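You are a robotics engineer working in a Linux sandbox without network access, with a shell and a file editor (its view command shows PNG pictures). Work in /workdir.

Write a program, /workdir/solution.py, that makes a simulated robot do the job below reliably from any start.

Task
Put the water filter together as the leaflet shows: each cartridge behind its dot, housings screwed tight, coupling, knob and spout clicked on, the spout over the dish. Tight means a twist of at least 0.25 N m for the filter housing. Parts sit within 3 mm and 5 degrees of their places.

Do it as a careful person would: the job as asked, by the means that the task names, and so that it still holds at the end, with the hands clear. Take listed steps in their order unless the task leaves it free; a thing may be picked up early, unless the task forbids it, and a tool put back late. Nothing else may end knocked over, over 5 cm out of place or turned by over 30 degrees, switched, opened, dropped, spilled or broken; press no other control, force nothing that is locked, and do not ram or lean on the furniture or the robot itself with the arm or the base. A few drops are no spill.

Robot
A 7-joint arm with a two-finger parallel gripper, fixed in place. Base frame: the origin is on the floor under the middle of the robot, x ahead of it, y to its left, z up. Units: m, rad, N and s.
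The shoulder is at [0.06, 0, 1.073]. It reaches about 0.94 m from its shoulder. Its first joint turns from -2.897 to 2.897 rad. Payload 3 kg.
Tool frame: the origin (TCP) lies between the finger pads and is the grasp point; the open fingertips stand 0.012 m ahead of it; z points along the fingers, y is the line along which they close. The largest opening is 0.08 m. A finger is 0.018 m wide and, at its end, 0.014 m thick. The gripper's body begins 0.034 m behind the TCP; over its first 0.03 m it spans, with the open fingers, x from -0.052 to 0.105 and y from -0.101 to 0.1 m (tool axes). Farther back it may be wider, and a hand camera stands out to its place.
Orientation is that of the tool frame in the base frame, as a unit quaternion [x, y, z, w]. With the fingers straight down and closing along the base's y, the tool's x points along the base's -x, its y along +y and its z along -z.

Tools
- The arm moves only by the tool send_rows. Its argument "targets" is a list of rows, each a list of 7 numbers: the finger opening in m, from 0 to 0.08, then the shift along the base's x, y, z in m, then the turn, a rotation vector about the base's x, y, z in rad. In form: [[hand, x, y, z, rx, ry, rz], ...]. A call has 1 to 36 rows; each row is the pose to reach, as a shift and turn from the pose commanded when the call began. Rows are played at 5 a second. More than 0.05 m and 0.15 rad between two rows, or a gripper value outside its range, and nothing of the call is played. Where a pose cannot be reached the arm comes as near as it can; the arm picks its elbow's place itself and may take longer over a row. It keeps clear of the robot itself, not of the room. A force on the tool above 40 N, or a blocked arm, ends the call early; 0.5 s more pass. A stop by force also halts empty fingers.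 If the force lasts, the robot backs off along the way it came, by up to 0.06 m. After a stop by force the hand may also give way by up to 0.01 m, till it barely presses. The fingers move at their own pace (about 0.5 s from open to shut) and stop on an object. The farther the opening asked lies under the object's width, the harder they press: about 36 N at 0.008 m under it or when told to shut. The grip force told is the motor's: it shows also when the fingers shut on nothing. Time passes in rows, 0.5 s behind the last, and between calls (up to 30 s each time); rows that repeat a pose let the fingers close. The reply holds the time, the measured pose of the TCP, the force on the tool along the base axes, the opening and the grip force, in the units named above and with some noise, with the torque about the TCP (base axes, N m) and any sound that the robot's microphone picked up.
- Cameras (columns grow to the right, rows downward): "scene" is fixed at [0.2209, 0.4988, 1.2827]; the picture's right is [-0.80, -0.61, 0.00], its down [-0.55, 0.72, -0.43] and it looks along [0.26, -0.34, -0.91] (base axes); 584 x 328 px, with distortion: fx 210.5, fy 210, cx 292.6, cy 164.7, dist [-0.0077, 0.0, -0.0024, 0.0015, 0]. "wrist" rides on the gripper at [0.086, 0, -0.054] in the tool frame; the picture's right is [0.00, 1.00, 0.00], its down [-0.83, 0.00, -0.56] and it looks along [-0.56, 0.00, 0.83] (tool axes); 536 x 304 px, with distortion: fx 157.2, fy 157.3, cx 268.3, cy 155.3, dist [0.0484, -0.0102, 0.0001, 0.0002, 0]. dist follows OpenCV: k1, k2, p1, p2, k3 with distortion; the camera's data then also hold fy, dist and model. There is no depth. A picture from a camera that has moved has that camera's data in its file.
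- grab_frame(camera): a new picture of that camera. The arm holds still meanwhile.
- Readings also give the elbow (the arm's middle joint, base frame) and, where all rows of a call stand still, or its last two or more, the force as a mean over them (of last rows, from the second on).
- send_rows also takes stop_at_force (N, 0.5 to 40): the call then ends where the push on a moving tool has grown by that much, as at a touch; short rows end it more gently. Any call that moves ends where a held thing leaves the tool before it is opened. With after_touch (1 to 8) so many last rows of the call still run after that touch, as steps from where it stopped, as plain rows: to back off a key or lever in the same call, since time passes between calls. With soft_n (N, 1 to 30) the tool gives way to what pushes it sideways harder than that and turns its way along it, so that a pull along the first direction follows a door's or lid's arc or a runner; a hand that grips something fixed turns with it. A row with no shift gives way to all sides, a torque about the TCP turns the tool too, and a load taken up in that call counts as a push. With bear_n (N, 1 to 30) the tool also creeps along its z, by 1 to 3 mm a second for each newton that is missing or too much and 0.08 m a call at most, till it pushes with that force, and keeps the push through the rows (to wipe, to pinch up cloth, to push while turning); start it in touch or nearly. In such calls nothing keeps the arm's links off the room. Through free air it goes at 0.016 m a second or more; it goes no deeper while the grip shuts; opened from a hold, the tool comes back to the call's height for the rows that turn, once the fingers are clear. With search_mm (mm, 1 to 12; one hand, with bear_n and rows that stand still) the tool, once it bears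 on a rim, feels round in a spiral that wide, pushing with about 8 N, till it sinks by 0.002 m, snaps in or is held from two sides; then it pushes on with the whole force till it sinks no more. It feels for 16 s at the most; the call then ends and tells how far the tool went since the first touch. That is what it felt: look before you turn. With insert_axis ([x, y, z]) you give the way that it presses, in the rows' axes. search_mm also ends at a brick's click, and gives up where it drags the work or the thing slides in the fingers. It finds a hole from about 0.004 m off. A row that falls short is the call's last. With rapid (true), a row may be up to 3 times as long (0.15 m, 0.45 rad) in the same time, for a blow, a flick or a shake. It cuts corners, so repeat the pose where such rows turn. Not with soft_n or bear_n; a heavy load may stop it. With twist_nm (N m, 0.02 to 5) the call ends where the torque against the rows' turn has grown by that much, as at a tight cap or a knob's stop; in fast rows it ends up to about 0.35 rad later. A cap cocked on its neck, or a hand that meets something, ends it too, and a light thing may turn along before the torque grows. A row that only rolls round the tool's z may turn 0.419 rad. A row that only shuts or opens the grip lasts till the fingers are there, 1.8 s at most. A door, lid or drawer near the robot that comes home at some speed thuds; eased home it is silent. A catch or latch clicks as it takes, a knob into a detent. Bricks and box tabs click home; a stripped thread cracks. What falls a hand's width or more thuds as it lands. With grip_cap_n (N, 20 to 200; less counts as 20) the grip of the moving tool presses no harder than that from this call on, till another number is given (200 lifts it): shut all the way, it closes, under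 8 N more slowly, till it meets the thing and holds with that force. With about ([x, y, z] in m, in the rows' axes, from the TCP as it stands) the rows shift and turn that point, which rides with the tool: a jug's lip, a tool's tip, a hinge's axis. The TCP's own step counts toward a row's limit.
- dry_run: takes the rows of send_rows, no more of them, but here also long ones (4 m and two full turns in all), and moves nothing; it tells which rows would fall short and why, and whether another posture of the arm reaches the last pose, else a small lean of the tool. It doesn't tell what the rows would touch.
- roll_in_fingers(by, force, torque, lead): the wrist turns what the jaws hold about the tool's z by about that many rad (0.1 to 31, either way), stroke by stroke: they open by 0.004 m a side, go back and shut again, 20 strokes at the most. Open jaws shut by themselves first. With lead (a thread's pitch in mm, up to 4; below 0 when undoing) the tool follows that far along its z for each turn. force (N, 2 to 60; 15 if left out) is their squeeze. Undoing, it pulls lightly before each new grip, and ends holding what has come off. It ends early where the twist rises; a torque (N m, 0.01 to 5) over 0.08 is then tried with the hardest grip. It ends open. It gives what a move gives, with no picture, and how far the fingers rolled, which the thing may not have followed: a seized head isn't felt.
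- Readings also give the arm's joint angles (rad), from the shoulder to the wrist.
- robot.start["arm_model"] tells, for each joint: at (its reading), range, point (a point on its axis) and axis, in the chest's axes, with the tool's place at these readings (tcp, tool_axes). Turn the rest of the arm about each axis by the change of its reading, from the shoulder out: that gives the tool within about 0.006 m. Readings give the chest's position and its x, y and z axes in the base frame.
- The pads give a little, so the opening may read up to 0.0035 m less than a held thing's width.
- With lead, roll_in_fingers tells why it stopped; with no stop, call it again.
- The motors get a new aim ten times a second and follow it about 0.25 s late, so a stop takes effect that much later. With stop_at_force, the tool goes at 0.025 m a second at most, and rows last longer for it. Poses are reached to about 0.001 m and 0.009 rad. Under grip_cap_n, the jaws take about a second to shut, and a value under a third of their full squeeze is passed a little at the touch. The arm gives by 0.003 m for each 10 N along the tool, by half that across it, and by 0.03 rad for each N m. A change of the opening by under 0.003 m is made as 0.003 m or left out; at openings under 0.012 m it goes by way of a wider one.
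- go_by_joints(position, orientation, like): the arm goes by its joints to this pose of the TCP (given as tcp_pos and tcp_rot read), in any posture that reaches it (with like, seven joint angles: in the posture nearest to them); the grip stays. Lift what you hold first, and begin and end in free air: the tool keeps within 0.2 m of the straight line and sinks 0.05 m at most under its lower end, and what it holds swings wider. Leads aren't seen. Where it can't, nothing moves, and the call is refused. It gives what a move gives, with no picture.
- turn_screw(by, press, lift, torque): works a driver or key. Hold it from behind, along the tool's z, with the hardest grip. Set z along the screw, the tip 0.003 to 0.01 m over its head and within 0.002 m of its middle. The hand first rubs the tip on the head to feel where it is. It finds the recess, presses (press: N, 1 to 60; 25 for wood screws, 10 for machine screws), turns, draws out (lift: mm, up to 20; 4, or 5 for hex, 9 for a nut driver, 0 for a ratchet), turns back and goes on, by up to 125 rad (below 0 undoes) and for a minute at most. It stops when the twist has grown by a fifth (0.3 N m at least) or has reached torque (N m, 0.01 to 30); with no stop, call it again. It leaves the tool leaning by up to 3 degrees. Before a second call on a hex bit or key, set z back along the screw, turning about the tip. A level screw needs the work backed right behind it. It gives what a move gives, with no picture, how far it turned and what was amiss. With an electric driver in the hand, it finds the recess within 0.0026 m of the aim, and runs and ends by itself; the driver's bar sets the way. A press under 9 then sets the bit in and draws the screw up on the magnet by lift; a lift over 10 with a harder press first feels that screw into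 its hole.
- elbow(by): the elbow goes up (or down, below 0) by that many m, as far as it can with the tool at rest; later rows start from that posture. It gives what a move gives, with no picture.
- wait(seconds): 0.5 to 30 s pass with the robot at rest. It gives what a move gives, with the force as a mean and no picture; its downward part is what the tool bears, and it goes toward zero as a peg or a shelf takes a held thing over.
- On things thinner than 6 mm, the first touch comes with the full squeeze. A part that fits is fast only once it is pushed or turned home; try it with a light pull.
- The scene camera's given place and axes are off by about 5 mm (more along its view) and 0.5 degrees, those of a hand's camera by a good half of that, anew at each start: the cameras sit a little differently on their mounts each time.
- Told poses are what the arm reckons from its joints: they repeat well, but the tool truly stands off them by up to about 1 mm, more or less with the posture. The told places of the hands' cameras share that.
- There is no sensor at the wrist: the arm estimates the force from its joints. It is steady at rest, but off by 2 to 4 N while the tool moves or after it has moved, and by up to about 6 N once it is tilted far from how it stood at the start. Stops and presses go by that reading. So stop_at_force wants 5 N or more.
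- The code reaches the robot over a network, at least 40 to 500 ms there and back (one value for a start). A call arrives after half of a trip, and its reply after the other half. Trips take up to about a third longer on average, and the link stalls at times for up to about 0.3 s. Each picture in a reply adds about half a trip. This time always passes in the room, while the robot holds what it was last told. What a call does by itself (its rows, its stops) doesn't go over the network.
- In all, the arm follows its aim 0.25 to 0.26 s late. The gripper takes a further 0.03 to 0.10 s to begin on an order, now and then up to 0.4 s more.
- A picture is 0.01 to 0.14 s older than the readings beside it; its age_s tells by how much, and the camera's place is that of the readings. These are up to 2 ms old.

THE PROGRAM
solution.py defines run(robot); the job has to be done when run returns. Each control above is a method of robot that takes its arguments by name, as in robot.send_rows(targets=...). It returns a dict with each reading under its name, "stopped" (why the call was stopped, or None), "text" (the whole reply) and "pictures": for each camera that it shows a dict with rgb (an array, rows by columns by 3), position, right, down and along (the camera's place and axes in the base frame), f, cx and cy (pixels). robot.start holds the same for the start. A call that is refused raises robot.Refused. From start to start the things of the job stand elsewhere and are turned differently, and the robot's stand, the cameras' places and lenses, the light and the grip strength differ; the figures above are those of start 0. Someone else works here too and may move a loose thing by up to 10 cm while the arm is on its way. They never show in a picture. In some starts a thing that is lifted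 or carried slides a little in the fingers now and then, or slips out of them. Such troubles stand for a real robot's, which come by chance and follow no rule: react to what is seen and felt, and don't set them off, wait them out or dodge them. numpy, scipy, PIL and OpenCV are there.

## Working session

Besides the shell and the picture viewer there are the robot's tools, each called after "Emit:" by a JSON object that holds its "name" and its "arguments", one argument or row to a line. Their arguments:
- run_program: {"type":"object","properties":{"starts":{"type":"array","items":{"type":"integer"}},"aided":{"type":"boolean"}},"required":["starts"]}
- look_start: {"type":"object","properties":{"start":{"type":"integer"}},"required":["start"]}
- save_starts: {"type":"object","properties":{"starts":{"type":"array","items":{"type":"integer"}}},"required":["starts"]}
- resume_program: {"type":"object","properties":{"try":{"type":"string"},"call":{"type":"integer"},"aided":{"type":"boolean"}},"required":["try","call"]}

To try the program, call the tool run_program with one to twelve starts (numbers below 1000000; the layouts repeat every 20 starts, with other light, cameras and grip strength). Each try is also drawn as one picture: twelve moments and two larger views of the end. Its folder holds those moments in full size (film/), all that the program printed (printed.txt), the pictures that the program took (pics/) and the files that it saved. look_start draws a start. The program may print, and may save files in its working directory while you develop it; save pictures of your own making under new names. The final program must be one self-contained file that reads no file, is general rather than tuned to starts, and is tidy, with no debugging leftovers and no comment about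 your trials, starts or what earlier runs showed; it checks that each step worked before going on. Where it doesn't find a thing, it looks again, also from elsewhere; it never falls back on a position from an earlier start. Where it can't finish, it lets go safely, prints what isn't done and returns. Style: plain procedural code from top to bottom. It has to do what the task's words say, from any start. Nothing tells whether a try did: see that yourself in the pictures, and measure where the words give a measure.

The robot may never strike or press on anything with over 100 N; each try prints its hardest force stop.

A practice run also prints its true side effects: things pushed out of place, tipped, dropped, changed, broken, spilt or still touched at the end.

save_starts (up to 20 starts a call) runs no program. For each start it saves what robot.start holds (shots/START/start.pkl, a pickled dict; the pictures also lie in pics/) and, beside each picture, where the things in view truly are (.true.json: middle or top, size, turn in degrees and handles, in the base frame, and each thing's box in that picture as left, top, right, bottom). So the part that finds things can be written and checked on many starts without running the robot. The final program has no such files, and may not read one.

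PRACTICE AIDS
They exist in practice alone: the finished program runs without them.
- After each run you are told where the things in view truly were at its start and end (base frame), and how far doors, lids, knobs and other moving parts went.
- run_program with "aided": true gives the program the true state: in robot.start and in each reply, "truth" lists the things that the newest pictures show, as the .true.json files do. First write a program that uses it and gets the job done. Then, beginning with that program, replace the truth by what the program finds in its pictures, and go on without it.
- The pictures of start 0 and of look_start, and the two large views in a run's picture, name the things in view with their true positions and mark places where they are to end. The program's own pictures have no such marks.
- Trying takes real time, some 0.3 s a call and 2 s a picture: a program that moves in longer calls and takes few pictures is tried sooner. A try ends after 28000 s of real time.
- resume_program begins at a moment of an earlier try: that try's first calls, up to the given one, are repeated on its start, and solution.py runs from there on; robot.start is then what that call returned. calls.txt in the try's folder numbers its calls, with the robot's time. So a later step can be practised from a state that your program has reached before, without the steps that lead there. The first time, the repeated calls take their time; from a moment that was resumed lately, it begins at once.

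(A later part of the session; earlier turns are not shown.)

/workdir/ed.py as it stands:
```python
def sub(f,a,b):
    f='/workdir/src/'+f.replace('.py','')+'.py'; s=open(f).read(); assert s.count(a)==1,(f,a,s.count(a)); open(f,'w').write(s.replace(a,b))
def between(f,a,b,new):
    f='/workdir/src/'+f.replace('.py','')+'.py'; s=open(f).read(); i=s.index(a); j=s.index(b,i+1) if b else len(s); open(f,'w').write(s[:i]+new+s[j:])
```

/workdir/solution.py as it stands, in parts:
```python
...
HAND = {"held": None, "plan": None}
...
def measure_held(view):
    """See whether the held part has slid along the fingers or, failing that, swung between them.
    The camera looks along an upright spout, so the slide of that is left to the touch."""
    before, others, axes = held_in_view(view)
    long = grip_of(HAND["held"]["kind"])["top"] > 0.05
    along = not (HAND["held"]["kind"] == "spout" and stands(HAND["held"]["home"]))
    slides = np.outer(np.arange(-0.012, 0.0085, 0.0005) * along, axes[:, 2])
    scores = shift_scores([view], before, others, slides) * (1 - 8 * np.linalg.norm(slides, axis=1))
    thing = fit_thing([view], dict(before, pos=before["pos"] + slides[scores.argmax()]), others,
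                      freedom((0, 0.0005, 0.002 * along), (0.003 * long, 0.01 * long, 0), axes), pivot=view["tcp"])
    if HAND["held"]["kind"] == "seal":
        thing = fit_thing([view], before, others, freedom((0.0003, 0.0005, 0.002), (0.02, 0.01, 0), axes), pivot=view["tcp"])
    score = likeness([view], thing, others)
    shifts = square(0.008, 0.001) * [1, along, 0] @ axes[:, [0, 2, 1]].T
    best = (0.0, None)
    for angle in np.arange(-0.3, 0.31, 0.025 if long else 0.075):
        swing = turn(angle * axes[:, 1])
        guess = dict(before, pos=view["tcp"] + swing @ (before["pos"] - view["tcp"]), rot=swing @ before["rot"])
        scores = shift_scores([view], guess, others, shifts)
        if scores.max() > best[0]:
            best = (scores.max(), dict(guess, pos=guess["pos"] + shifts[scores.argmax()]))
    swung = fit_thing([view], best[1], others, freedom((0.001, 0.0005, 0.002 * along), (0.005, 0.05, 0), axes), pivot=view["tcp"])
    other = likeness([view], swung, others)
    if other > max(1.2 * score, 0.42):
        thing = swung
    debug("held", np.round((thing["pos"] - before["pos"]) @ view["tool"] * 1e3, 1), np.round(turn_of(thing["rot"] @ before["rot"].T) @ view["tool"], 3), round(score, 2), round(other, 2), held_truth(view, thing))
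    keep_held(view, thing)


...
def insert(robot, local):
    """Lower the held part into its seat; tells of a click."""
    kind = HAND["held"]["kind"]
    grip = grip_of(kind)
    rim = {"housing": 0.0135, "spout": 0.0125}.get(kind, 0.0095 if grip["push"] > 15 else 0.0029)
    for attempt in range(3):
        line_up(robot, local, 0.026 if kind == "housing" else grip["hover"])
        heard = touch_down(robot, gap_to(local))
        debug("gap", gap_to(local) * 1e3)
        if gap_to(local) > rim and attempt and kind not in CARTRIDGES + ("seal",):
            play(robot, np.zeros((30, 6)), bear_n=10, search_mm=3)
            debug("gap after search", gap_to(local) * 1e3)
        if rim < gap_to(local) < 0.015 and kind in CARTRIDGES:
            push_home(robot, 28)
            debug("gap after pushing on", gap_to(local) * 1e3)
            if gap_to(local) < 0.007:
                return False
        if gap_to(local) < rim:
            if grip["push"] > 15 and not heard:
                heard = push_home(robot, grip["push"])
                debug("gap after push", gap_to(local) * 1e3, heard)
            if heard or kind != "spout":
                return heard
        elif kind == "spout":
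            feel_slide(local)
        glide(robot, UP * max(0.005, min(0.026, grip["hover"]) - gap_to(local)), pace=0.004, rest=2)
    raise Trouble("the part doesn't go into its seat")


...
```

```bash
cd /workdir && cp -r src src_040 && cat > t.py <<'E'
from ed import *
sub('f_job','''"spout": 0.0125}''','''"spout": 0.0143}''')
sub('f_job','''    if other > max(1.2 * score, 0.42):
''','''    if other > max((1.5 if HAND["held"]["kind"] in ("knob", "coupling", "cap") else 1.2) * score, 0.42):
''')
sub('f_job','''    The camera looks along an upright spout, so the slide of that is left to the touch."""''','''    The camera looks along an upright spout, so the slide of that is left to the touch. Small parts show few edges,
    so a swing of theirs has to be much plainer."""''')
E
python t.py && python final.py && python -m py_compile solution.py && cp solution.py solution_041.py && sed -n 1,215p solution.py
```

```text
2188 lines; longest 148
import math

import cv2
import numpy as np
from scipy.spatial.transform import Rotation

TABLE = 0.72
UP = np.array([0.0, 0.0, 1.0])
MM = 0.001

ARM = {}
WORLD = {}
BUMPS = []


# ---------------------------------------------------------------- geometry

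def unit(v):
    return v / np.maximum(np.linalg.norm(v, axis=-1, keepdims=True), 1e-12)


def turn(vector):
    return Rotation.from_rotvec(vector).as_matrix()


def turn_of(matrix):
    return Rotation.from_matrix(matrix).as_rotvec()


def heading(angle):
    return np.array([math.cos(angle), math.sin(angle), 0.0])


def wrap(angle):
    return (angle + math.pi) % (2 * math.pi) - math.pi


def tool_down(yaw, lean=0.0):
    """Fingers down and the hand camera facing along yaw; lean swings the fingertips that way."""
    return turn(UP * yaw) @ turn([0.0, -lean, 0.0]) @ np.diag([-1.0, 1.0, -1.0])


def circle(radius, count):
    angles = np.arange(count) * 2 * math.pi / count
    return radius * np.stack([np.cos(angles), np.sin(angles), 0 * angles], 1)


# ---------------------------------------------------------------- the arm's kinematics and room to move

HAND_BOXES = MM * np.array([
    [[-32, -50, -105], [32, 50, -34]],
    [[-25, -104, -125], [25, 104, -34]],
    [[-32, -102, -148], [32, 0, -100]],
    [[-52, -26, -80], [-25, 26, -34]],
    [[64, -17, -80], [107, 17, -33]],
    [[30, -7, -100], [70, 7, -58]]])
FINGERTIP = 0.013
WRIST_RADIUS = 0.045
# A wall cupboard may hang over the back of the table: this far behind the trays, the arm stays under this height.
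CUPBOARD = (0.26, 1.32)
MAST = np.array([[-0.18, 0.18, 0.74], [-0.18, 0.18, 1.6]])


def learn_arm(start):
    model = start["arm_model"]
    axes = np.array(start["chest axes"]).T
    chest = np.array(start["chest position"])
    ARM["at"] = np.array(model["at"])
    ARM["low"], ARM["high"] = np.array(model["range"]).T
    ARM["point"] = np.array(model["point"]) @ axes.T + chest
    ARM["axis"] = unit(np.array(model["axis"]) @ axes.T)
    ARM["tcp"] = axes @ model["tcp"] + chest
    ARM["tool"] = Rotation.from_matrix(axes @ np.array(model["tool_axes"]).T).as_matrix()


def chain(q):
    """Joint points, joint axes, TCP and tool axes for each row of joint angles."""
    rot = np.tile(np.eye(3), (len(q), 1, 1))
    shift = np.zeros((len(q), 3))
    points, axes = [], []
    for i in range(7):
        points.append(rot @ ARM["point"][i] + shift)
        axes.append(rot @ ARM["axis"][i])
        step = turn(axes[i] * (q[:, i:i + 1] - ARM["at"][i]))
        rot = step @ rot
        shift = np.einsum("nij,nj->ni", step, shift - points[i]) + points[i]
    return np.stack(points, 1), np.stack(axes, 1), rot @ ARM["tcp"] + shift, rot @ ARM["tool"]


def solve_joints(q, pos, rot, rounds):
    """Joint angles near q that reach the poses, and which of them do."""
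    q = q.copy()
    for _ in range(rounds + 1):
        points, axes, tcp, tool = chain(q)
        miss = np.hstack([pos - tcp, 0.3 * turn_of(rot @ tool.transpose(0, 2, 1))])
        jac = np.concatenate([np.cross(axes, tcp[:, None] - points), 0.3 * axes], 2)
        room = np.minimum(q - ARM["low"], ARM["high"] - q)
        ease = np.clip(room / 0.3, 0.02, 1.0)[:, :, None]
        gram = jac.transpose(0, 2, 1) @ (ease * jac) + 2e-5 * np.eye(6)
        step = ((ease * jac) @ np.linalg.solve(gram, miss[:, :, None]))[:, :, 0]
        step /= np.maximum(1.0, np.abs(step).max(1, keepdims=True) / 0.35)
        q = np.clip(q + step, ARM["low"] + 0.02, ARM["high"] - 0.02)
    return q, np.linalg.norm(miss, axis=1) < 0.001


def postures(pos, rot):
    """Various postures for each pose: the joint angles and the index of the pose that they reach."""
    swings = [(0.0, 0.0)] + [(side * s, lift) for side in (1, -1)
                             for s, lift in ((0.5, -0.3), (0.5, 0.4), (1.1, -0.5), (1.1, 0.6), (1.6, 1.0), (1.6, -1.0))]
    index = np.repeat(np.arange(len(pos)), len(swings))
    swing, lift = np.tile(swings, (len(pos), 1)).T
    pos, rot = pos[index], rot[index]
    bearing = np.arctan2(pos[:, 1], pos[:, 0] - ARM["point"][0, 0])
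    yaw = np.arctan2(-rot[:, 0, 1], rot[:, 1, 1])
    middle = (ARM["low"][6] + ARM["high"][6]) / 2
    roll = wrap(bearing - yaw - middle) + middle
    one = np.ones(len(pos))
    seeds = np.stack([bearing + swing, lift, -swing, 2.5 * one, lift * swing * 0.6, 0.8 * one, roll], 1)
    q, good = solve_joints(np.clip(seeds, ARM["low"] + 0.2, ARM["high"] - 0.2), pos, rot, 24)
    return q[good], index[good]


def segment_distance(points, a, b):
    """Distances (n, m) from points (m, 3) or (n, m, 3) to n segments."""
    along = (b - a)[:, None]
    rel = points - a[:, None]
    part = np.clip((rel * along).sum(2) / (along * along).sum(2), 0.0, 1.0)
    return np.linalg.norm(rel - part[:, :, None] * along, axis=2)


def finger_boxes(opening):
    half = opening / 2
    boxes = [[[-0.0095, half, -0.012], [0.0095, half + 0.015, FINGERTIP]],
             [[-0.011, half, -0.034], [0.011, half + 0.026, -0.012]]]
    return np.array(boxes + [[[lo[0], -hi[1], lo[2]], [hi[0], -lo[1], hi[2]]] for lo, hi in boxes])


def depth_of(boxes, rot):
    """How far the boxes reach below the TCP, for each of the tool's orientations."""
    slope = rot[:, None, 2]
    return -np.minimum(boxes[:, 0] * slope, boxes[:, 1] * slope).sum(2).min(1)


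def hand_room(pos, rot, cloud, boxes):
    """The gap between the hand, at each of the poses, and the cloud (x, y, z, radius) or the table."""
    gaps = np.full(len(pos), 0.1)
    for i in range(len(pos)):
        local = (cloud[:, :3] - pos[i]) @ rot[i]
        near = (np.abs(local[:, :2]).max(1) < 0.15) & (local[:, 2] < 0.22)
        if near.any():
            local = local[near]
            out = np.maximum(boxes[:, None, 0] - local, local - boxes[:, None, 1])
            gap = np.linalg.norm(np.maximum(out, 0.0), axis=2) + np.minimum(out.max(2), 0.0)
            side = np.hypot(local[:, 0], local[:, 1]) - WRIST_RADIUS
            wrist = np.hypot(np.maximum(side, 0.0), np.maximum(local[:, 2] + 0.095, 0.0))
            gaps[i] = (np.minimum(gap.min(0), wrist) - cloud[near, 3]).min()
    return np.minimum(gaps, 4 * (pos[:, 2] - depth_of(HAND_BOXES, rot) - TABLE - 0.004))


def arm_room(q, cloud):
    """For each posture, the gap from the forearm and wrist to the cloud, and from the arm to the robot itself."""
    points, axes, tcp, tool = chain(q)
    wrist, side, fore = points[:, 5], axes[:, 5], axes[:, 4]
    links = [(wrist - 0.01 * side, wrist + 0.08 * side, 0.053),
             (wrist, tcp - 0.21 * tool[:, :, 2], 0.05),
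             (wrist + 0.085 * side, wrist + 0.06 * side - 0.19 * fore, 0.04),
             (wrist - 0.22 * fore, points[:, 3], 0.06)]
    room = np.full(len(q), 0.1)
    for a, b, radius in links:
        lowest = np.minimum(a[:, 2], b[:, 2]) - radius
        room = np.minimum(room, lowest - TABLE - 0.01)
        tall = cloud[cloud[:, 2] > lowest.min() - 0.04]
        if len(tall):
            room = np.minimum(room, (segment_distance(tall[None, :, :3], a, b) - tall[:, 3]).min(1) - radius)
    tops = np.stack([wrist, wrist + 0.08 * side, (wrist + points[:, 3]) / 2 + 0.04 * side, points[:, 3]], 1)
    if "small tray" in WORLD:
        left, right = WORLD["big tray"]["pos"], WORLD["small tray"]["pos"]
        back = (tops - right) @ unit(np.cross(left - right, UP))
        room = np.minimum(room, np.maximum(CUPBOARD[0] - back, CUPBOARD[1] - tops[:, :, 2]).min(1).clip(0.05) - 0.05)
    knobs = MM * np.array([[86, 0, -56, 28], [0, 80, -58, 30], [0, -80, -58, 30], [0, 80, -100, 30], [0, -75, -120, 34],
                           [0, 0, -60, 45], [0, 0, -140, 46], [0, 0, -210, 50], [0, 0, -270, 48]])
    balls = np.concatenate([tcp[:, None] + np.einsum("nij,kj->nki", tool, knobs[:, :3]),
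                            np.stack([wrist, wrist + 0.08 * side, wrist + 0.07 * side - 0.1 * fore], 1)], 1)
    radii = np.r_[knobs[:, 3], 0.053, 0.053, 0.04]
    shoulder = points[:, 0]
    body = [(shoulder - 0.33 * UP, shoulder - 0.24 * UP, 0.075), (shoulder - 0.24 * UP, shoulder, 0.062),
            (shoulder - 0.075 * axes[:, 1], shoulder + 0.075 * axes[:, 1], 0.06),
            (shoulder - 0.08 * axes[:, 1], shoulder - 0.14 * UP, 0.055),
            (shoulder + 0.08 * axes[:, 1], shoulder + 0.14 * axes[:, 2], 0.055)]
    own = np.full(len(q), 0.1)
    for a, b, radius in body:
        own = np.minimum(own, (segment_distance(balls, a, b) - radii).min(1) - radius)
    elbow = np.stack([points[:, 2], points[:, 3] + 0.06 * axes[:, 3], points[:, 3] - 0.06 * axes[:, 3]], 1)
    own = np.minimum(own, segment_distance(elbow, MAST[:1], MAST[1:]).min(1) - 0.09)
    return room, own


def posture_cost(q, cloud):
    room, own = arm_room(q, cloud)
    limit = np.minimum(q - ARM["low"], ARM["high"] - q)
    return (gap_cost(room - 0.004) + 0.6 * gap_cost(own - 0.012)
            + 32 * (np.maximum(0.25 - limit, 0.0) ** 2).sum(1) + 0.6 * q[:, 4] ** 2 + 0.15 * q[:, 2] ** 2
            + sum(10 * np.exp(-((q - bump)[:, :6] ** 2).sum(1) / 0.1) for bump in BUMPS))


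def gap_cost(gap):
    return (np.maximum(0.022 - gap, 0.0) / 0.012) ** 3


# ---------------------------------------------------------------- what the things look like (mm, from the middle of the foot)
# A tube is (x, y, foot, top, outer radius, inner radius, rounding of the top, edges that show); the letters stand for
# the outer and inner rims of the top (t, i) and of the foot (b, u), and the sides (s). A wire is (points, radius);
# a box is (low corner, high corner).

def path(corners, step):
```

Emit:
{"name": "run_program", "arguments": {
  "starts": [112,113,114,115,116,117,118,119,120,121,122,123]
}}

```text
start 112: the program ran to its end; ended at 1285 s after 775 calls; force stops 0; side effects: none; picture: runs/041_start112/film.png
truly, at the start (base frame, m): water filter base middle [0.601, 0.207, 0.744], turned -92.0 degrees; housing seal middle [0.408, 0.623, 0.734], turned -2.0 degrees; sediment cartridge middle [0.483, 0.456, 0.775], turned -2.0 degrees; cartridge cap middle [0.402, -0.061, 0.733], turned -1.0 degrees; housing seal middle [0.406, 0.538, 0.734], turned -2.0 degrees; carbon cartridge middle [0.488, 0.616, 0.775], turned -2.0 degrees; cartridge cap middle [0.401, -0.131, 0.733], turned -1.0 degrees; housing seal middle [0.403, 0.453, 0.734], turned -2.0 degrees; ceramic cartridge middle [0.486, 0.536, 0.775], turned -2.0 degrees; cartridge cap middle [0.4, -0.201, 0.733], turned -1.0 degrees; drip dish middle [0.478, -0.072, 0.733], turned -1.0 degrees; drip grille middle [0.477, -0.192, 0.736], turned -1.0 degrees; filter housing middle [0.568, 0.619, 0.79], turned -2.0 degrees; filter housing middle [0.566, 0.534, 0.79], turned -2.0 degrees; filter housing middle [0.563, 0.449, 0.79], turned -2.0 degrees; inlet coupling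 middle [0.556, -0.057, 0.738], turned -1.0 degrees
truly, at the end (base frame, m): water filter base middle [0.601, 0.207, 0.744], turned -92.0 degrees; housing seal middle [0.638, 0.3, 0.752], turned -31.0 degrees; sediment cartridge middle [0.638, 0.3, 0.801], turned -36.0 degrees; cartridge cap middle [0.638, 0.3, 0.851], turned 8.0 degrees; housing seal middle [0.635, 0.219, 0.752], turned -34.0 degrees; carbon cartridge middle [0.635, 0.219, 0.801], turned 62.0 degrees; cartridge cap middle [0.635, 0.218, 0.851], turned 4.0 degrees; housing seal middle [0.632, 0.139, 0.752], turned 27.0 degrees; ceramic cartridge middle [0.631, 0.139, 0.801], turned 21.0 degrees; cartridge cap middle [0.632, 0.139, 0.851], turned 14.0 degrees; drip dish middle [0.551, 0.081, 0.737], turned 82.0 degrees; drip grille middle [0.552, 0.081, 0.746], turned -67.0 degrees; filter housing middle [0.637, 0.299, 0.82], turned 120.0 degrees; filter housing middle [0.634, 0.219, 0.82], turned 125.0 degrees; filter housing middle [0.631, 0.139, 0.82], turned 129.0 degrees; inlet coupling middle [0.639, 0.349, 0.764], turned 152.0 degrees
The water filter is put together.

start 113: the program ran to its end; ended at 1359 s after 851 calls; force stops 1, the hardest at 40 N; side effects: none; picture: runs/041_start113/film.png
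truly, at the start (base frame, m): water filter base middle [0.501, 0.308, 0.744], turned -93.0 degrees; housing seal middle [0.309, 0.715, 0.734], turned -5.0 degrees; sediment cartridge middle [0.374, 0.543, 0.775], turned -5.0 degrees; cartridge cap middle [0.291, 0.055, 0.733], turned 0.0 degrees; housing seal middle [0.301, 0.63, 0.734], turned -5.0 degrees; carbon cartridge middle [0.388, 0.702, 0.775], turned -5.0 degrees; cartridge cap middle [0.291, -0.015, 0.733], turned 0.0 degrees; housing seal middle [0.294, 0.545, 0.734], turned -5.0 degrees; ceramic cartridge middle [0.381, 0.623, 0.775], turned -5.0 degrees; cartridge cap middle [0.291, -0.085, 0.733], turned 0.0 degrees; drip dish middle [0.367, 0.045, 0.733], turned 0.0 degrees; drip grille middle [0.367, -0.075, 0.736], turned 0.0 degrees; filter housing middle [0.468, 0.7, 0.79], turned -5.0 degrees; filter housing middle [0.461, 0.616, 0.79], turned -5.0 degrees; filter housing middle [0.453, 0.531, 0.79], turned -5.0 degrees; inlet coupling middle [0.445, 0.06, 0.738], turned 0.0 degrees
truly, at the end (base frame, m): water filter base middle [0.501, 0.309, 0.744], turned -93.0 degrees; housing seal middle [0.538, 0.401, 0.752], turned -34.0 degrees; sediment cartridge middle [0.538, 0.4, 0.801], turned -23.0 degrees; cartridge cap middle [0.538, 0.4, 0.851], turned -13.0 degrees; housing seal middle [0.534, 0.321, 0.752], turned -32.0 degrees; carbon cartridge middle [0.534, 0.32, 0.801], turned 61.0 degrees; cartridge cap middle [0.534, 0.321, 0.851], turned 1.0 degrees; housing seal middle [0.53, 0.24, 0.752], turned -33.0 degrees; ceramic cartridge middle [0.529, 0.241, 0.801], turned 20.0 degrees; cartridge cap middle [0.529, 0.241, 0.851], turned 33.0 degrees; drip dish middle [0.448, 0.183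, 0.737], turned -10.0 degrees; drip grille middle [0.448, 0.184, 0.746], turned -19.0 degrees; filter housing middle [0.538, 0.4, 0.82], turned 123.0 degrees; filter housing middle [0.534, 0.32, 0.82], turned 110.0 degrees; filter housing middle [0.53, 0.24, 0.82], turned 113.0 degrees; inlet coupling middle [0.54, 0.45, 0.764], turned -176.0 degrees
The water filter is put together.

start 114: the program ran to its end; ended at 1293 s after 819 calls; force stops 0; side effects: none; picture: runs/041_start114/film.png
truly, at the start (base frame, m): water filter base middle [0.547, 0.14, 0.744], turned -90.0 degrees; housing seal middle [0.342, 0.582, 0.734], turned 3.0 degrees; sediment cartridge middle [0.429, 0.42, 0.775], turned 3.0 degrees; cartridge cap middle [0.371, -0.119, 0.733], turned -12.0 degrees; housing seal middle [0.346, 0.497, 0.734], turned 3.0 degrees; carbon cartridge middle [0.422, 0.58, 0.775], turned 3.0 degrees; cartridge cap middle [0.356, -0.187, 0.733], turned -12.0 degrees; housing seal middle [0.35, 0.412, 0.734], turned 3.0 degrees; ceramic cartridge middle [0.426, 0.5, 0.775], turned 3.0 degrees; cartridge cap middle [0.341, -0.255, 0.733], turned -12.0 degrees; drip dish middle [0.443, -0.145, 0.733], turned -12.0 degrees; drip grille middle [0.417, -0.262, 0.736], turned -12.0 degrees; filter housing middle [0.502, 0.589, 0.79], turned 3.0 degrees; filter housing middle [0.506, 0.504, 0.79], turned 3.0 degrees; filter housing middle [0.509, 0.419, 0.79], turned 3.0 degrees; inlet coupling middle [0.523, -0.147, 0.738], turned -12.0 degrees
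truly, at the end (base frame, m): water filter base middle [0.549, 0.143, 0.744], turned -90.0 degrees; housing seal middle [0.582, 0.236, 0.752], turned -28.0 degrees; sediment cartridge middle [0.582, 0.236, 0.801], turned -17.0 degrees; cartridge cap middle [0.581, 0.236, 0.851], turned -78.0 degrees; housing seal middle [0.582, 0.156, 0.752], turned 28.0 degrees; carbon cartridge middle [0.581, 0.156, 0.801], turned 64.0 degrees; cartridge cap middle [0.582, 0.157, 0.851], turned 5.0 degrees; housing seal middle [0.582, 0.076, 0.752], turned -29.0 degrees; ceramic cartridge middle [0.581, 0.077, 0.801], turned 23.0 degrees; cartridge cap middle [0.581, 0.076, 0.851], turned 15.0 degrees; drip dish middle [0.503, 0.015, 0.737], turned 77.0 degrees; drip grille middle [0.504, 0.015, 0.746], turned -79.0 degrees; filter housing middle [0.581, 0.236, 0.82], turned 123.0 degrees; filter housing middle [0.581, 0.156, 0.82], turned 131.0 degrees; filter housing middle [0.581, 0.076, 0.82], turned 135.0 degrees; inlet coupling middle [0.581, 0.286, 0.764], turned 123.0 degrees
The water filter is put together.

start 115: the program ran to its end; ended at 1388 s after 817 calls; force stops 0; side effects: none; picture: runs/041_start115/film.png
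truly, at the start (base frame, m): water filter base middle [0.565, 0.154, 0.744], turned -82.0 degrees; housing seal middle [0.401, 0.566, 0.734], turned -1.0 degrees; sediment cartridge middle [0.477, 0.4, 0.775], turned -1.0 degrees; cartridge cap middle [0.388, -0.119, 0.733], turned 0.0 degrees; housing seal middle [0.399, 0.481, 0.734], turned -1.0 degrees; carbon cartridge middle [0.48, 0.559, 0.775], turned -1.0 degrees; cartridge cap middle [0.388, -0.189, 0.733], turned 0.0 degrees; housing seal middle [0.397, 0.396, 0.734], turned -1.0 degrees; ceramic cartridge middle [0.479, 0.48, 0.775], turned -1.0 degrees; cartridge cap middle [0.387, -0.259, 0.733], turned 0.0 degrees; drip dish middle [0.464, -0.129, 0.733], turned 0.0 degrees; drip grille middle [0.463, -0.249, 0.736], turned 0.0 degrees; filter housing middle [0.561, 0.563, 0.79], turned -1.0 degrees; filter housing middle [0.559, 0.478, 0.79], turned -1.0 degrees; filter housing middle [0.557, 0.393, 0.79], turned -1.0 degrees; inlet coupling middle [0.542, -0.115, 0.738], turned 0.0 degrees
truly, at the end (base frame, m): water filter base middle [0.566, 0.154, 0.744], turned -82.0 degrees; housing seal middle [0.585, 0.25, 0.752], turned -20.0 degrees; sediment cartridge middle [0.586, 0.251, 0.801], turned -23.0 degrees; cartridge cap middle [0.586, 0.251, 0.851], turned 25.0 degrees; housing seal middle [0.596, 0.171, 0.752], turned -19.0 degrees; carbon cartridge middle [0.597, 0.171, 0.801], turned 73.0 degrees; cartridge cap middle [0.597, 0.171, 0.851], turned 23.0 degrees; housing seal middle [0.608, 0.092, 0.752], turned 38.0 degrees; ceramic cartridge middle [0.608, 0.092, 0.801], turned 34.0 degrees; cartridge cap middle [0.608, 0.092, 0.851], turned 17.0 degrees; drip dish middle [0.54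, 0.02, 0.737], turned 100.0 degrees; drip grille middle [0.541, 0.021, 0.746], turned -65.0 degrees; filter housing middle [0.584, 0.25, 0.82], turned 133.0 degrees; filter housing middle [0.596, 0.171, 0.82], turned 139.0 degrees; filter housing middle [0.607, 0.092, 0.82], turned 145.0 degrees; inlet coupling middle [0.577, 0.3, 0.764], turned 51.0 degrees
The water filter is put together.

start 116: the program ran to its end; ended at 1247 s after 741 calls; force stops 0; side effects: none; picture: runs/041_start116/film.png
truly, at the start (base frame, m): water filter base middle [0.502, 0.143, 0.744], turned -91.0 degrees; housing seal middle [0.356, 0.558, 0.734], turned 0.0 degrees; sediment cartridge middle [0.434, 0.393, 0.775], turned 0.0 degrees; cartridge cap middle [0.344, -0.138, 0.733], turned 2.0 degrees; housing seal middle [0.355, 0.473, 0.734], turned 0.0 degrees; carbon cartridge middle [0.436, 0.553, 0.775], turned 0.0 degrees; cartridge cap middle [0.346, -0.208, 0.733], turned 2.0 degrees; housing seal middle [0.354, 0.388, 0.734], turned 0.0 degrees; ceramic cartridge middle [0.435, 0.473, 0.775], turned 0.0 degrees; cartridge cap middle [0.349, -0.278, 0.733], turned 2.0 degrees; drip dish middle [0.42, -0.146, 0.733], turned 2.0 degrees; drip grille middle [0.424, -0.265, 0.736], turned 2.0 degrees; filter housing middle [0.516, 0.557, 0.79], turned 0.0 degrees; filter housing middle [0.515, 0.472, 0.79], turned 0.0 degrees; filter housing middle [0.514, 0.387, 0.79], turned 0.0 degrees; inlet coupling middle [0.498, -0.128, 0.738], turned 2.0 degrees
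truly, at the end (base frame, m): water filter base middle [0.503, 0.145, 0.744], turned -92.0 degrees; housing seal middle [0.539, 0.237, 0.752], turned -30.0 degrees; sediment cartridge middle [0.539, 0.236, 0.801], turned -19.0 degrees; cartridge cap middle [0.54, 0.236, 0.851], turned 12.0 degrees; housing seal middle [0.536, 0.157, 0.752], turned 27.0 degrees; carbon cartridge middle [0.536, 0.155, 0.801], turned 63.0 degrees; cartridge cap middle [0.535, 0.155, 0.851], turned 6.0 degrees; housing seal middle [0.534, 0.077, 0.752], turned 25.0 degrees; ceramic cartridge middle [0.533, 0.078, 0.801], turned 21.0 degrees; cartridge cap middle [0.533, 0.078, 0.851], turned 15.0 degrees; drip dish middle [0.454, 0.018, 0.737], turned 82.0 degrees; drip grille middle [0.454, 0.018, 0.746], turned -66.0 degrees; filter housing middle [0.538, 0.237, 0.82], turned 120.0 degrees; filter housing middle [0.536, 0.157, 0.82], turned 128.0 degrees; filter housing middle [0.533, 0.077, 0.82], turned 132.0 degrees; inlet coupling middle [0.54, 0.287, 0.764], turned 153.0 degrees
The water filter is put together.

start 117: the program ran to its end; ended at 1409 s after 846 calls; force stops 0; side effects: none; picture: runs/041_start117/film.png
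truly, at the start (base frame, m): water filter base middle [0.516, 0.255, 0.744], turned -96.0 degrees; housing seal middle [0.341, 0.695, 0.734], turned -1.0 degrees; sediment cartridge middle [0.417, 0.528, 0.775], turned -1.0 degrees; cartridge cap middle [0.338, 0.016, 0.733], turned -1.0 degrees; housing seal middle [0.339, 0.61, 0.734], turned -1.0 degrees; carbon cartridge middle [0.421, 0.688, 0.775], turned -1.0 degrees; cartridge cap middle [0.337, -0.054, 0.733], turned -1.0 degrees; housing seal middle [0.337, 0.525, 0.734], turned -1.0 degrees; ceramic cartridge middle [0.419, 0.608, 0.775], turned -1.0 degrees; cartridge cap middle [0.335, -0.124, 0.733], turned -1.0 degrees; drip dish middle [0.414, 0.004, 0.733], turned -1.0 degrees; drip grille middle [0.411, -0.116, 0.736], turned -1.0 degrees; filter housing middle [0.501, 0.692, 0.79], turned -1.0 degrees; filter housing middle [0.499, 0.607, 0.79], turned -1.0 degrees; filter housing middle [0.497, 0.522, 0.79], turned -1.0 degrees; inlet coupling middle [0.492, 0.018, 0.738], turned -1.0 degrees
truly, at the end (base frame, m): water filter base middle [0.517, 0.256, 0.744], turned -97.0 degrees; housing seal middle [0.561, 0.344, 0.752], turned -34.0 degrees; sediment cartridge middle [0.562, 0.345, 0.801], turned -19.0 degrees; cartridge cap middle [0.562, 0.345, 0.851], turned -11.0 degrees; housing seal middle [0.552, 0.265, 0.752], turned -40.0 degrees; carbon cartridge middle [0.552, 0.265, 0.801], turned 50.0 degrees; cartridge cap middle [0.553, 0.265, 0.851], turned 4.0 degrees; housing seal middle [0.542, 0.186, 0.752], turned -41.0 degrees; ceramic cartridge middle [0.543, 0.186, 0.801], turned 22.0 degrees; cartridge cap middle [0.543, 0.186, 0.851], turned 17.0 degrees; drip dish middle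 [0.457, 0.134, 0.737], turned -9.0 degrees; drip grille middle [0.458, 0.134, 0.746], turned -17.0 degrees; filter housing middle [0.56, 0.344, 0.82], turned 124.0 degrees; filter housing middle [0.551, 0.265, 0.82], turned 111.0 degrees; filter housing middle [0.542, 0.185, 0.82], turned 116.0 degrees; inlet coupling middle [0.566, 0.394, 0.764], turned 87.0 degrees
The water filter is put together.

start 118: the program ran to its end; ended at 1612 s after 938 calls; force stops 0; side effects: none; picture: runs/041_start118/film.png
truly, at the start (base frame, m): water filter base middle [0.457, 0.159, 0.744], turned -92.0 degrees; housing seal middle [0.263, 0.569, 0.734], turned 0.0 degrees; sediment cartridge middle [0.341, 0.403, 0.775], turned 0.0 degrees; cartridge cap middle [0.242, -0.108, 0.733], turned 8.0 degrees; housing seal middle [0.262, 0.484, 0.734], turned 0.0 degrees; carbon cartridge middle [0.343, 0.563, 0.775], turned 0.0 degrees; cartridge cap middle [0.252, -0.177, 0.733], turned 8.0 degrees; housing seal middle [0.261, 0.399, 0.734], turned 0.0 degrees; ceramic cartridge middle [0.342, 0.483, 0.775], turned 0.0 degrees; cartridge cap middle [0.262, -0.246, 0.733], turned 8.0 degrees; drip dish middle [0.319, -0.107, 0.733], turned 8.0 degrees; drip grille middle [0.336, -0.226, 0.736], turned 8.0 degrees; filter housing middle [0.423, 0.567, 0.79], turned 0.0 degrees; filter housing middle [0.422, 0.482, 0.79], turned 0.0 degrees; filter housing middle [0.421, 0.397, 0.79], turned 0.0 degrees; inlet coupling middle [0.394, -0.081, 0.738], turned 8.0 degrees
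truly, at the end (base frame, m): water filter base middle [0.456, 0.158, 0.744], turned -93.0 degrees; housing seal middle [0.493, 0.25, 0.752], turned -19.0 degrees; sediment cartridge middle [0.493, 0.251, 0.801], turned -13.0 degrees; cartridge cap middle [0.493, 0.251, 0.851], turned 36.0 degrees; housing seal middle [0.49, 0.17, 0.752], turned -18.0 degrees; carbon cartridge middle [0.49, 0.169, 0.801], turned 54.0 degrees; cartridge cap middle [0.491, 0.17, 0.851], turned 33.0 degrees; housing seal middle [0.486, 0.09, 0.752], turned 0.0 degrees; ceramic cartridge middle [0.486, 0.09, 0.801], turned 28.0 degrees; cartridge cap middle [0.486, 0.09, 0.851], turned 13.0 degrees; drip dish middle [0.405, 0.032, 0.737], turned 35.0 degrees; drip grille middle [0.404, 0.032, 0.746], turned 46.0 degrees; filter housing middle [0.493, 0.25, 0.82], turned 114.0 degrees; filter housing middle [0.489, 0.17, 0.82], turned 117.0 degrees; filter housing middle [0.485, 0.09, 0.82], turned 120.0 degrees; inlet coupling middle [0.495, 0.299, 0.764], turned 139.0 degrees
seal 3: the seal 3 slipped out of the fingers
The water filter is put together.

start 119: the program ran to its end; ended at 1444 s after 836 calls; force stops 0; side effects: none; picture: runs/041_start119/film.png
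truly, at the start (base frame, m): water filter base middle [0.401, 0.295, 0.744], turned -84.0 degrees; housing seal middle [0.251, 0.701, 0.734], turned -1.0 degrees; sediment cartridge middle [0.329, 0.535, 0.775], turned -1.0 degrees; cartridge cap middle [0.247, 0.013, 0.733], turned -2.0 degrees; housing seal middle [0.25, 0.616, 0.734], turned -1.0 degrees; carbon cartridge middle [0.331, 0.695, 0.775], turned -1.0 degrees; cartridge cap middle [0.244, -0.057, 0.733], turned -2.0 degrees; housing seal middle [0.249, 0.531, 0.734], turned -1.0 degrees; ceramic cartridge middle [0.33, 0.615, 0.775], turned -1.0 degrees; cartridge cap middle [0.241, -0.127, 0.733], turned -2.0 degrees; drip dish middle [0.322, 0.0, 0.733], turned -2.0 degrees; drip grille middle [0.318, -0.119, 0.736], turned -2.0 degrees; filter housing middle [0.411, 0.699, 0.79], turned -1.0 degrees; filter housing middle [0.41, 0.614, 0.79], turned -1.0 degrees; filter housing middle [0.409, 0.529, 0.79], turned -1.0 degrees; inlet coupling middle [0.401, 0.012, 0.738], turned -2.0 degrees
truly, at the end (base frame, m): water filter base middle [0.402, 0.295, 0.744], turned -84.0 degrees; housing seal middle [0.425, 0.392, 0.752], turned -22.0 degrees; sediment cartridge middle [0.424, 0.391, 0.801], turned -13.0 degrees; cartridge cap middle [0.423, 0.391, 0.851], turned -1.0 degrees; housing seal middle [0.433, 0.312, 0.752], turned -25.0 degrees; carbon cartridge middle [0.432, 0.312, 0.801], turned 71.0 degrees; cartridge cap middle [0.431, 0.311, 0.851], turned -9.0 degrees; housing seal middle [0.441, 0.233, 0.752], turned -27.0 degrees; ceramic cartridge middle [0.44, 0.232, 0.801], turned 28.0 degrees; cartridge cap middle [0.44, 0.232, 0.851], turned 53.0 degrees; drip dish middle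 [0.369, 0.163, 0.737], turned 4.0 degrees; drip grille middle [0.369, 0.163, 0.746], turned 30.0 degrees; filter housing middle [0.424, 0.391, 0.82], turned 117.0 degrees; filter housing middle [0.433, 0.312, 0.82], turned 120.0 degrees; filter housing middle [0.441, 0.232, 0.82], turned 123.0 degrees; inlet coupling middle [0.419, 0.441, 0.764], turned 108.0 degrees
The water filter is put together.

start 120: the program ran to its end; ended at 1682 s after 877 calls; force stops 0; side effects: none; picture: runs/041_start120/film.png
truly, at the start (base frame, m): water filter base middle [0.464, 0.142, 0.744], turned -86.0 degrees; housing seal middle [0.297, 0.552, 0.734], turned -2.0 degrees; sediment cartridge middle [0.371, 0.384, 0.775], turned -2.0 degrees; cartridge cap middle [0.318, -0.104, 0.733], turned -5.0 degrees; housing seal middle [0.294, 0.467, 0.734], turned -2.0 degrees; carbon cartridge middle [0.376, 0.544, 0.775], turned -2.0 degrees; cartridge cap middle [0.312, -0.174, 0.733], turned -5.0 degrees; housing seal middle [0.291, 0.382, 0.734], turned -2.0 degrees; ceramic cartridge middle [0.374, 0.464, 0.775], turned -2.0 degrees; cartridge cap middle [0.306, -0.243, 0.733], turned -5.0 degrees; drip dish middle [0.392, -0.12, 0.733], turned -5.0 degrees; drip grille middle [0.382, -0.24, 0.736], turned -5.0 degrees; filter housing middle [0.457, 0.546, 0.79], turned -2.0 degrees; filter housing middle [0.453, 0.461, 0.79], turned -2.0 degrees; filter housing middle [0.45, 0.376, 0.79], turned -2.0 degrees; inlet coupling middle [0.471, -0.112, 0.738], turned -5.0 degrees
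truly, at the end (base frame, m): water filter base middle [0.464, 0.142, 0.744], turned -87.0 degrees; housing seal middle [0.491, 0.238, 0.752], turned -27.0 degrees; sediment cartridge middle [0.49, 0.237, 0.801], turned -19.0 degrees; cartridge cap middle [0.491, 0.237, 0.851], turned 22.0 degrees; housing seal middle [0.496, 0.157, 0.752], turned 34.0 degrees; carbon cartridge middle [0.495, 0.157, 0.801], turned 62.0 degrees; cartridge cap middle [0.495, 0.157, 0.851], turned 3.0 degrees; housing seal middle [0.501, 0.077, 0.752], turned -26.0 degrees; ceramic cartridge middle [0.501, 0.076, 0.801], turned 36.0 degrees; cartridge cap middle [0.501, 0.077, 0.851], turned 14.0 degrees; drip dish middle [0.426, 0.012, 0.737], turned 94.0 degrees; drip grille middle [0.374, -0.243, 0.736], turned -14.0 degrees; filter housing middle [0.491, 0.237, 0.82], turned 121.0 degrees; filter housing middle [0.496, 0.157, 0.82], turned 125.0 degrees; filter housing middle [0.5, 0.077, 0.82], turned 133.0 degrees; inlet coupling middle [0.488, 0.287, 0.764], turned -166.0 degrees
grille: the grille slipped out of the fingers
grille: the grille slipped out of the fingers
grille: the hand can't get there
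grille: the hand can't get there
grille: the hand can't get there
grille: the hand can't get there
Not done: grille

start 121: the program ran to its end; ended at 1464 s after 823 calls; force stops 0; side effects: none; picture: runs/041_start121/film.png
truly, at the start (base frame, m): water filter base middle [0.49, 0.143, 0.744], turned -99.0 degrees; housing seal middle [0.29, 0.57, 0.734], turned 1.0 degrees; sediment cartridge middle [0.372, 0.407, 0.775], turned 1.0 degrees; cartridge cap middle [0.28, -0.118, 0.733], turned 0.0 degrees; housing seal middle [0.291, 0.485, 0.734], turned 1.0 degrees; carbon cartridge middle [0.37, 0.567, 0.775], turned 1.0 degrees; cartridge cap middle [0.28, -0.188, 0.733], turned 0.0 degrees; housing seal middle [0.292, 0.4, 0.734], turned 1.0 degrees; ceramic cartridge middle [0.371, 0.487, 0.775], turned 1.0 degrees; cartridge cap middle [0.279, -0.258, 0.733], turned 0.0 degrees; drip dish middle [0.356, -0.128, 0.733], turned 0.0 degrees; drip grille middle [0.355, -0.248, 0.736], turned 0.0 degrees; filter housing middle [0.45, 0.573, 0.79], turned 1.0 degrees; filter housing middle [0.451, 0.488, 0.79], turned 1.0 degrees; filter housing middle [0.452, 0.403, 0.79], turned 1.0 degrees; inlet coupling middle [0.434, -0.114, 0.738], turned 0.0 degrees
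truly, at the end (base frame, m): water filter base middle [0.49, 0.143, 0.744], turned -99.0 degrees; housing seal middle [0.538, 0.23, 0.752], turned -38.0 degrees; sediment cartridge middle [0.538, 0.231, 0.801], turned -30.0 degrees; cartridge cap middle [0.538, 0.231, 0.851], turned 34.0 degrees; housing seal middle [0.525, 0.151, 0.752], turned 18.0 degrees; carbon cartridge middle [0.526, 0.151, 0.801], turned 53.0 degrees; cartridge cap middle [0.526, 0.151, 0.851], turned 105.0 degrees; housing seal middle [0.512, 0.072, 0.752], turned -41.0 degrees; ceramic cartridge middle [0.512, 0.071, 0.801], turned 24.0 degrees; cartridge cap middle [0.513, 0.072, 0.851], turned 10.0 degrees; drip dish middle [0.425, 0.025, 0.737], turned 13.0 degrees; drip grille middle [0.426, 0.025, 0.746], turned 30.0 degrees; filter housing middle [0.537, 0.23, 0.82], turned 49.0 degrees; filter housing middle [0.524, 0.151, 0.82], turned 115.0 degrees; filter housing middle [0.511, 0.072, 0.82], turned 123.0 degrees; inlet coupling middle [0.545, 0.279, 0.764], turned 84.0 degrees
carbon: the carbon slipped out of the fingers
The water filter is put together.

start 122: the program ran to its end; ended at 1355 s after 811 calls; force stops 0; side effects: none; picture: runs/041_start122/film.png
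truly, at the start (base frame, m): water filter base middle [0.551, 0.141, 0.744], turned -88.0 degrees; housing seal middle [0.358, 0.56, 0.734], turned 1.0 degrees; sediment cartridge middle [0.441, 0.397, 0.775], turned 1.0 degrees; cartridge cap middle [0.341, -0.095, 0.733], turned 0.0 degrees; housing seal middle [0.36, 0.475, 0.734], turned 1.0 degrees; carbon cartridge middle [0.439, 0.557, 0.775], turned 1.0 degrees; cartridge cap middle [0.341, -0.165, 0.733], turned 0.0 degrees; housing seal middle [0.361, 0.391, 0.734], turned 1.0 degrees; ceramic cartridge middle [0.44, 0.477, 0.775], turned 1.0 degrees; cartridge cap middle [0.341, -0.235, 0.733], turned 0.0 degrees; drip dish middle [0.417, -0.105, 0.733], turned 0.0 degrees; drip grille middle [0.417, -0.225, 0.736], turned 0.0 degrees; filter housing middle [0.518, 0.563, 0.79], turned 1.0 degrees; filter housing middle [0.52, 0.478, 0.79], turned 1.0 degrees; filter housing middle [0.521, 0.393, 0.79], turned 1.0 degrees; inlet coupling middle [0.495, -0.09, 0.738], turned 0.0 degrees
truly, at the end (base frame, m): water filter base middle [0.551, 0.142, 0.744], turned -89.0 degrees; housing seal middle [0.583, 0.235, 0.752], turned -27.0 degrees; sediment cartridge middle [0.582, 0.236, 0.801], turned -15.0 degrees; cartridge cap middle [0.583, 0.235, 0.851], turned 18.0 degrees; housing seal middle [0.584, 0.155, 0.752], turned -28.0 degrees; carbon cartridge middle [0.583, 0.155, 0.801], turned 65.0 degrees; cartridge cap middle [0.584, 0.155, 0.851], turned 1.0 degrees; housing seal middle [0.586, 0.075, 0.752], turned 28.0 degrees; ceramic cartridge middle [0.585, 0.074, 0.801], turned 26.0 degrees; cartridge cap middle [0.586, 0.074, 0.851], turned 12.0 degrees; drip dish middle [0.509, 0.012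, 0.737], turned 92.0 degrees; drip grille middle [0.509, 0.013, 0.746], turned -86.0 degrees; filter housing middle [0.582, 0.235, 0.82], turned 127.0 degrees; filter housing middle [0.583, 0.155, 0.82], turned 131.0 degrees; filter housing middle [0.585, 0.075, 0.82], turned 137.0 degrees; inlet coupling middle [0.581, 0.285, 0.764], turned 147.0 degrees
The water filter is put together.

start 123: the program ran to its end; ended at 1471 s after 872 calls; force stops 0; side effects: none; picture: runs/041_start123/film.png
truly, at the start (base frame, m): water filter base middle [0.396, 0.464, 0.744], turned -40.0 degrees; sediment cartridge middle [0.173, 0.576, 0.775], turned 45.0 degrees; cartridge cap middle [0.485, 0.14, 0.733], turned 47.0 degrees; carbon cartridge middle [0.06, 0.689, 0.775], turned 45.0 degrees; cartridge cap middle [0.535, 0.092, 0.733], turned 47.0 degrees; ceramic cartridge middle [0.117, 0.633, 0.775], turned 45.0 degrees; cartridge cap middle [0.586, 0.044, 0.733], turned 47.0 degrees; drip dish middle [0.544, 0.188, 0.733], turned 47.0 degrees; drip grille middle [0.631, 0.106, 0.736], turned 47.0 degrees; filter housing middle [0.113, 0.75, 0.79], turned 45.0 degrees; filter housing middle [0.173, 0.689, 0.79], turned 45.0 degrees; filter housing middle [0.233, 0.629, 0.79], turned 45.0 degrees; inlet coupling middle [0.587, 0.255, 0.738], turned 47.0 degrees; tap knob middle [0.696, 0.152, 0.736], turned 47.0 degrees; tap spout middle [0.631, 0.193, 0.81], turned -43.0 degrees; water filter leaflet middle [0.615, 0.581, 0.853], turned -53.0 degrees
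truly, at the end (base frame, m): water filter base middle [0.396, 0.464, 0.744], turned -40.0 degrees; housing seal middle [0.345, 0.549, 0.752], turned 17.0 degrees; sediment cartridge middle [0.345, 0.549, 0.801], turned 17.0 degrees; cartridge cap middle [0.346, 0.549, 0.851], turned 64.0 degrees; housing seal middle [0.407, 0.498, 0.752], turned 21.0 degrees; carbon cartridge middle [0.407, 0.498, 0.801], turned 109.0 degrees; cartridge cap middle [0.408, 0.498, 0.851], turned 57.0 degrees; housing seal middle [0.469, 0.447, 0.752], turned 84.0 degrees; ceramic cartridge middle [0.468, 0.446, 0.801], turned 71.0 degrees; cartridge cap middle [0.468, 0.447, 0.851], turned 62.0 degrees; drip dish middle [0.466, 0.348, 0.737], turned 135.0 degrees; drip grille middle [0.467, 0.349, 0.746], turned -48.0 degrees; filter housing middle [0.345, 0.548, 0.82], turned -175.0 degrees; filter housing middle [0.407, 0.497, 0.82], turned -172.0 degrees; filter housing middle [0.468, 0.446, 0.82], turned -166.0 degrees; inlet coupling middle [0.306, 0.58, 0.764], turned 172.0 degrees
The water filter is put together.
```

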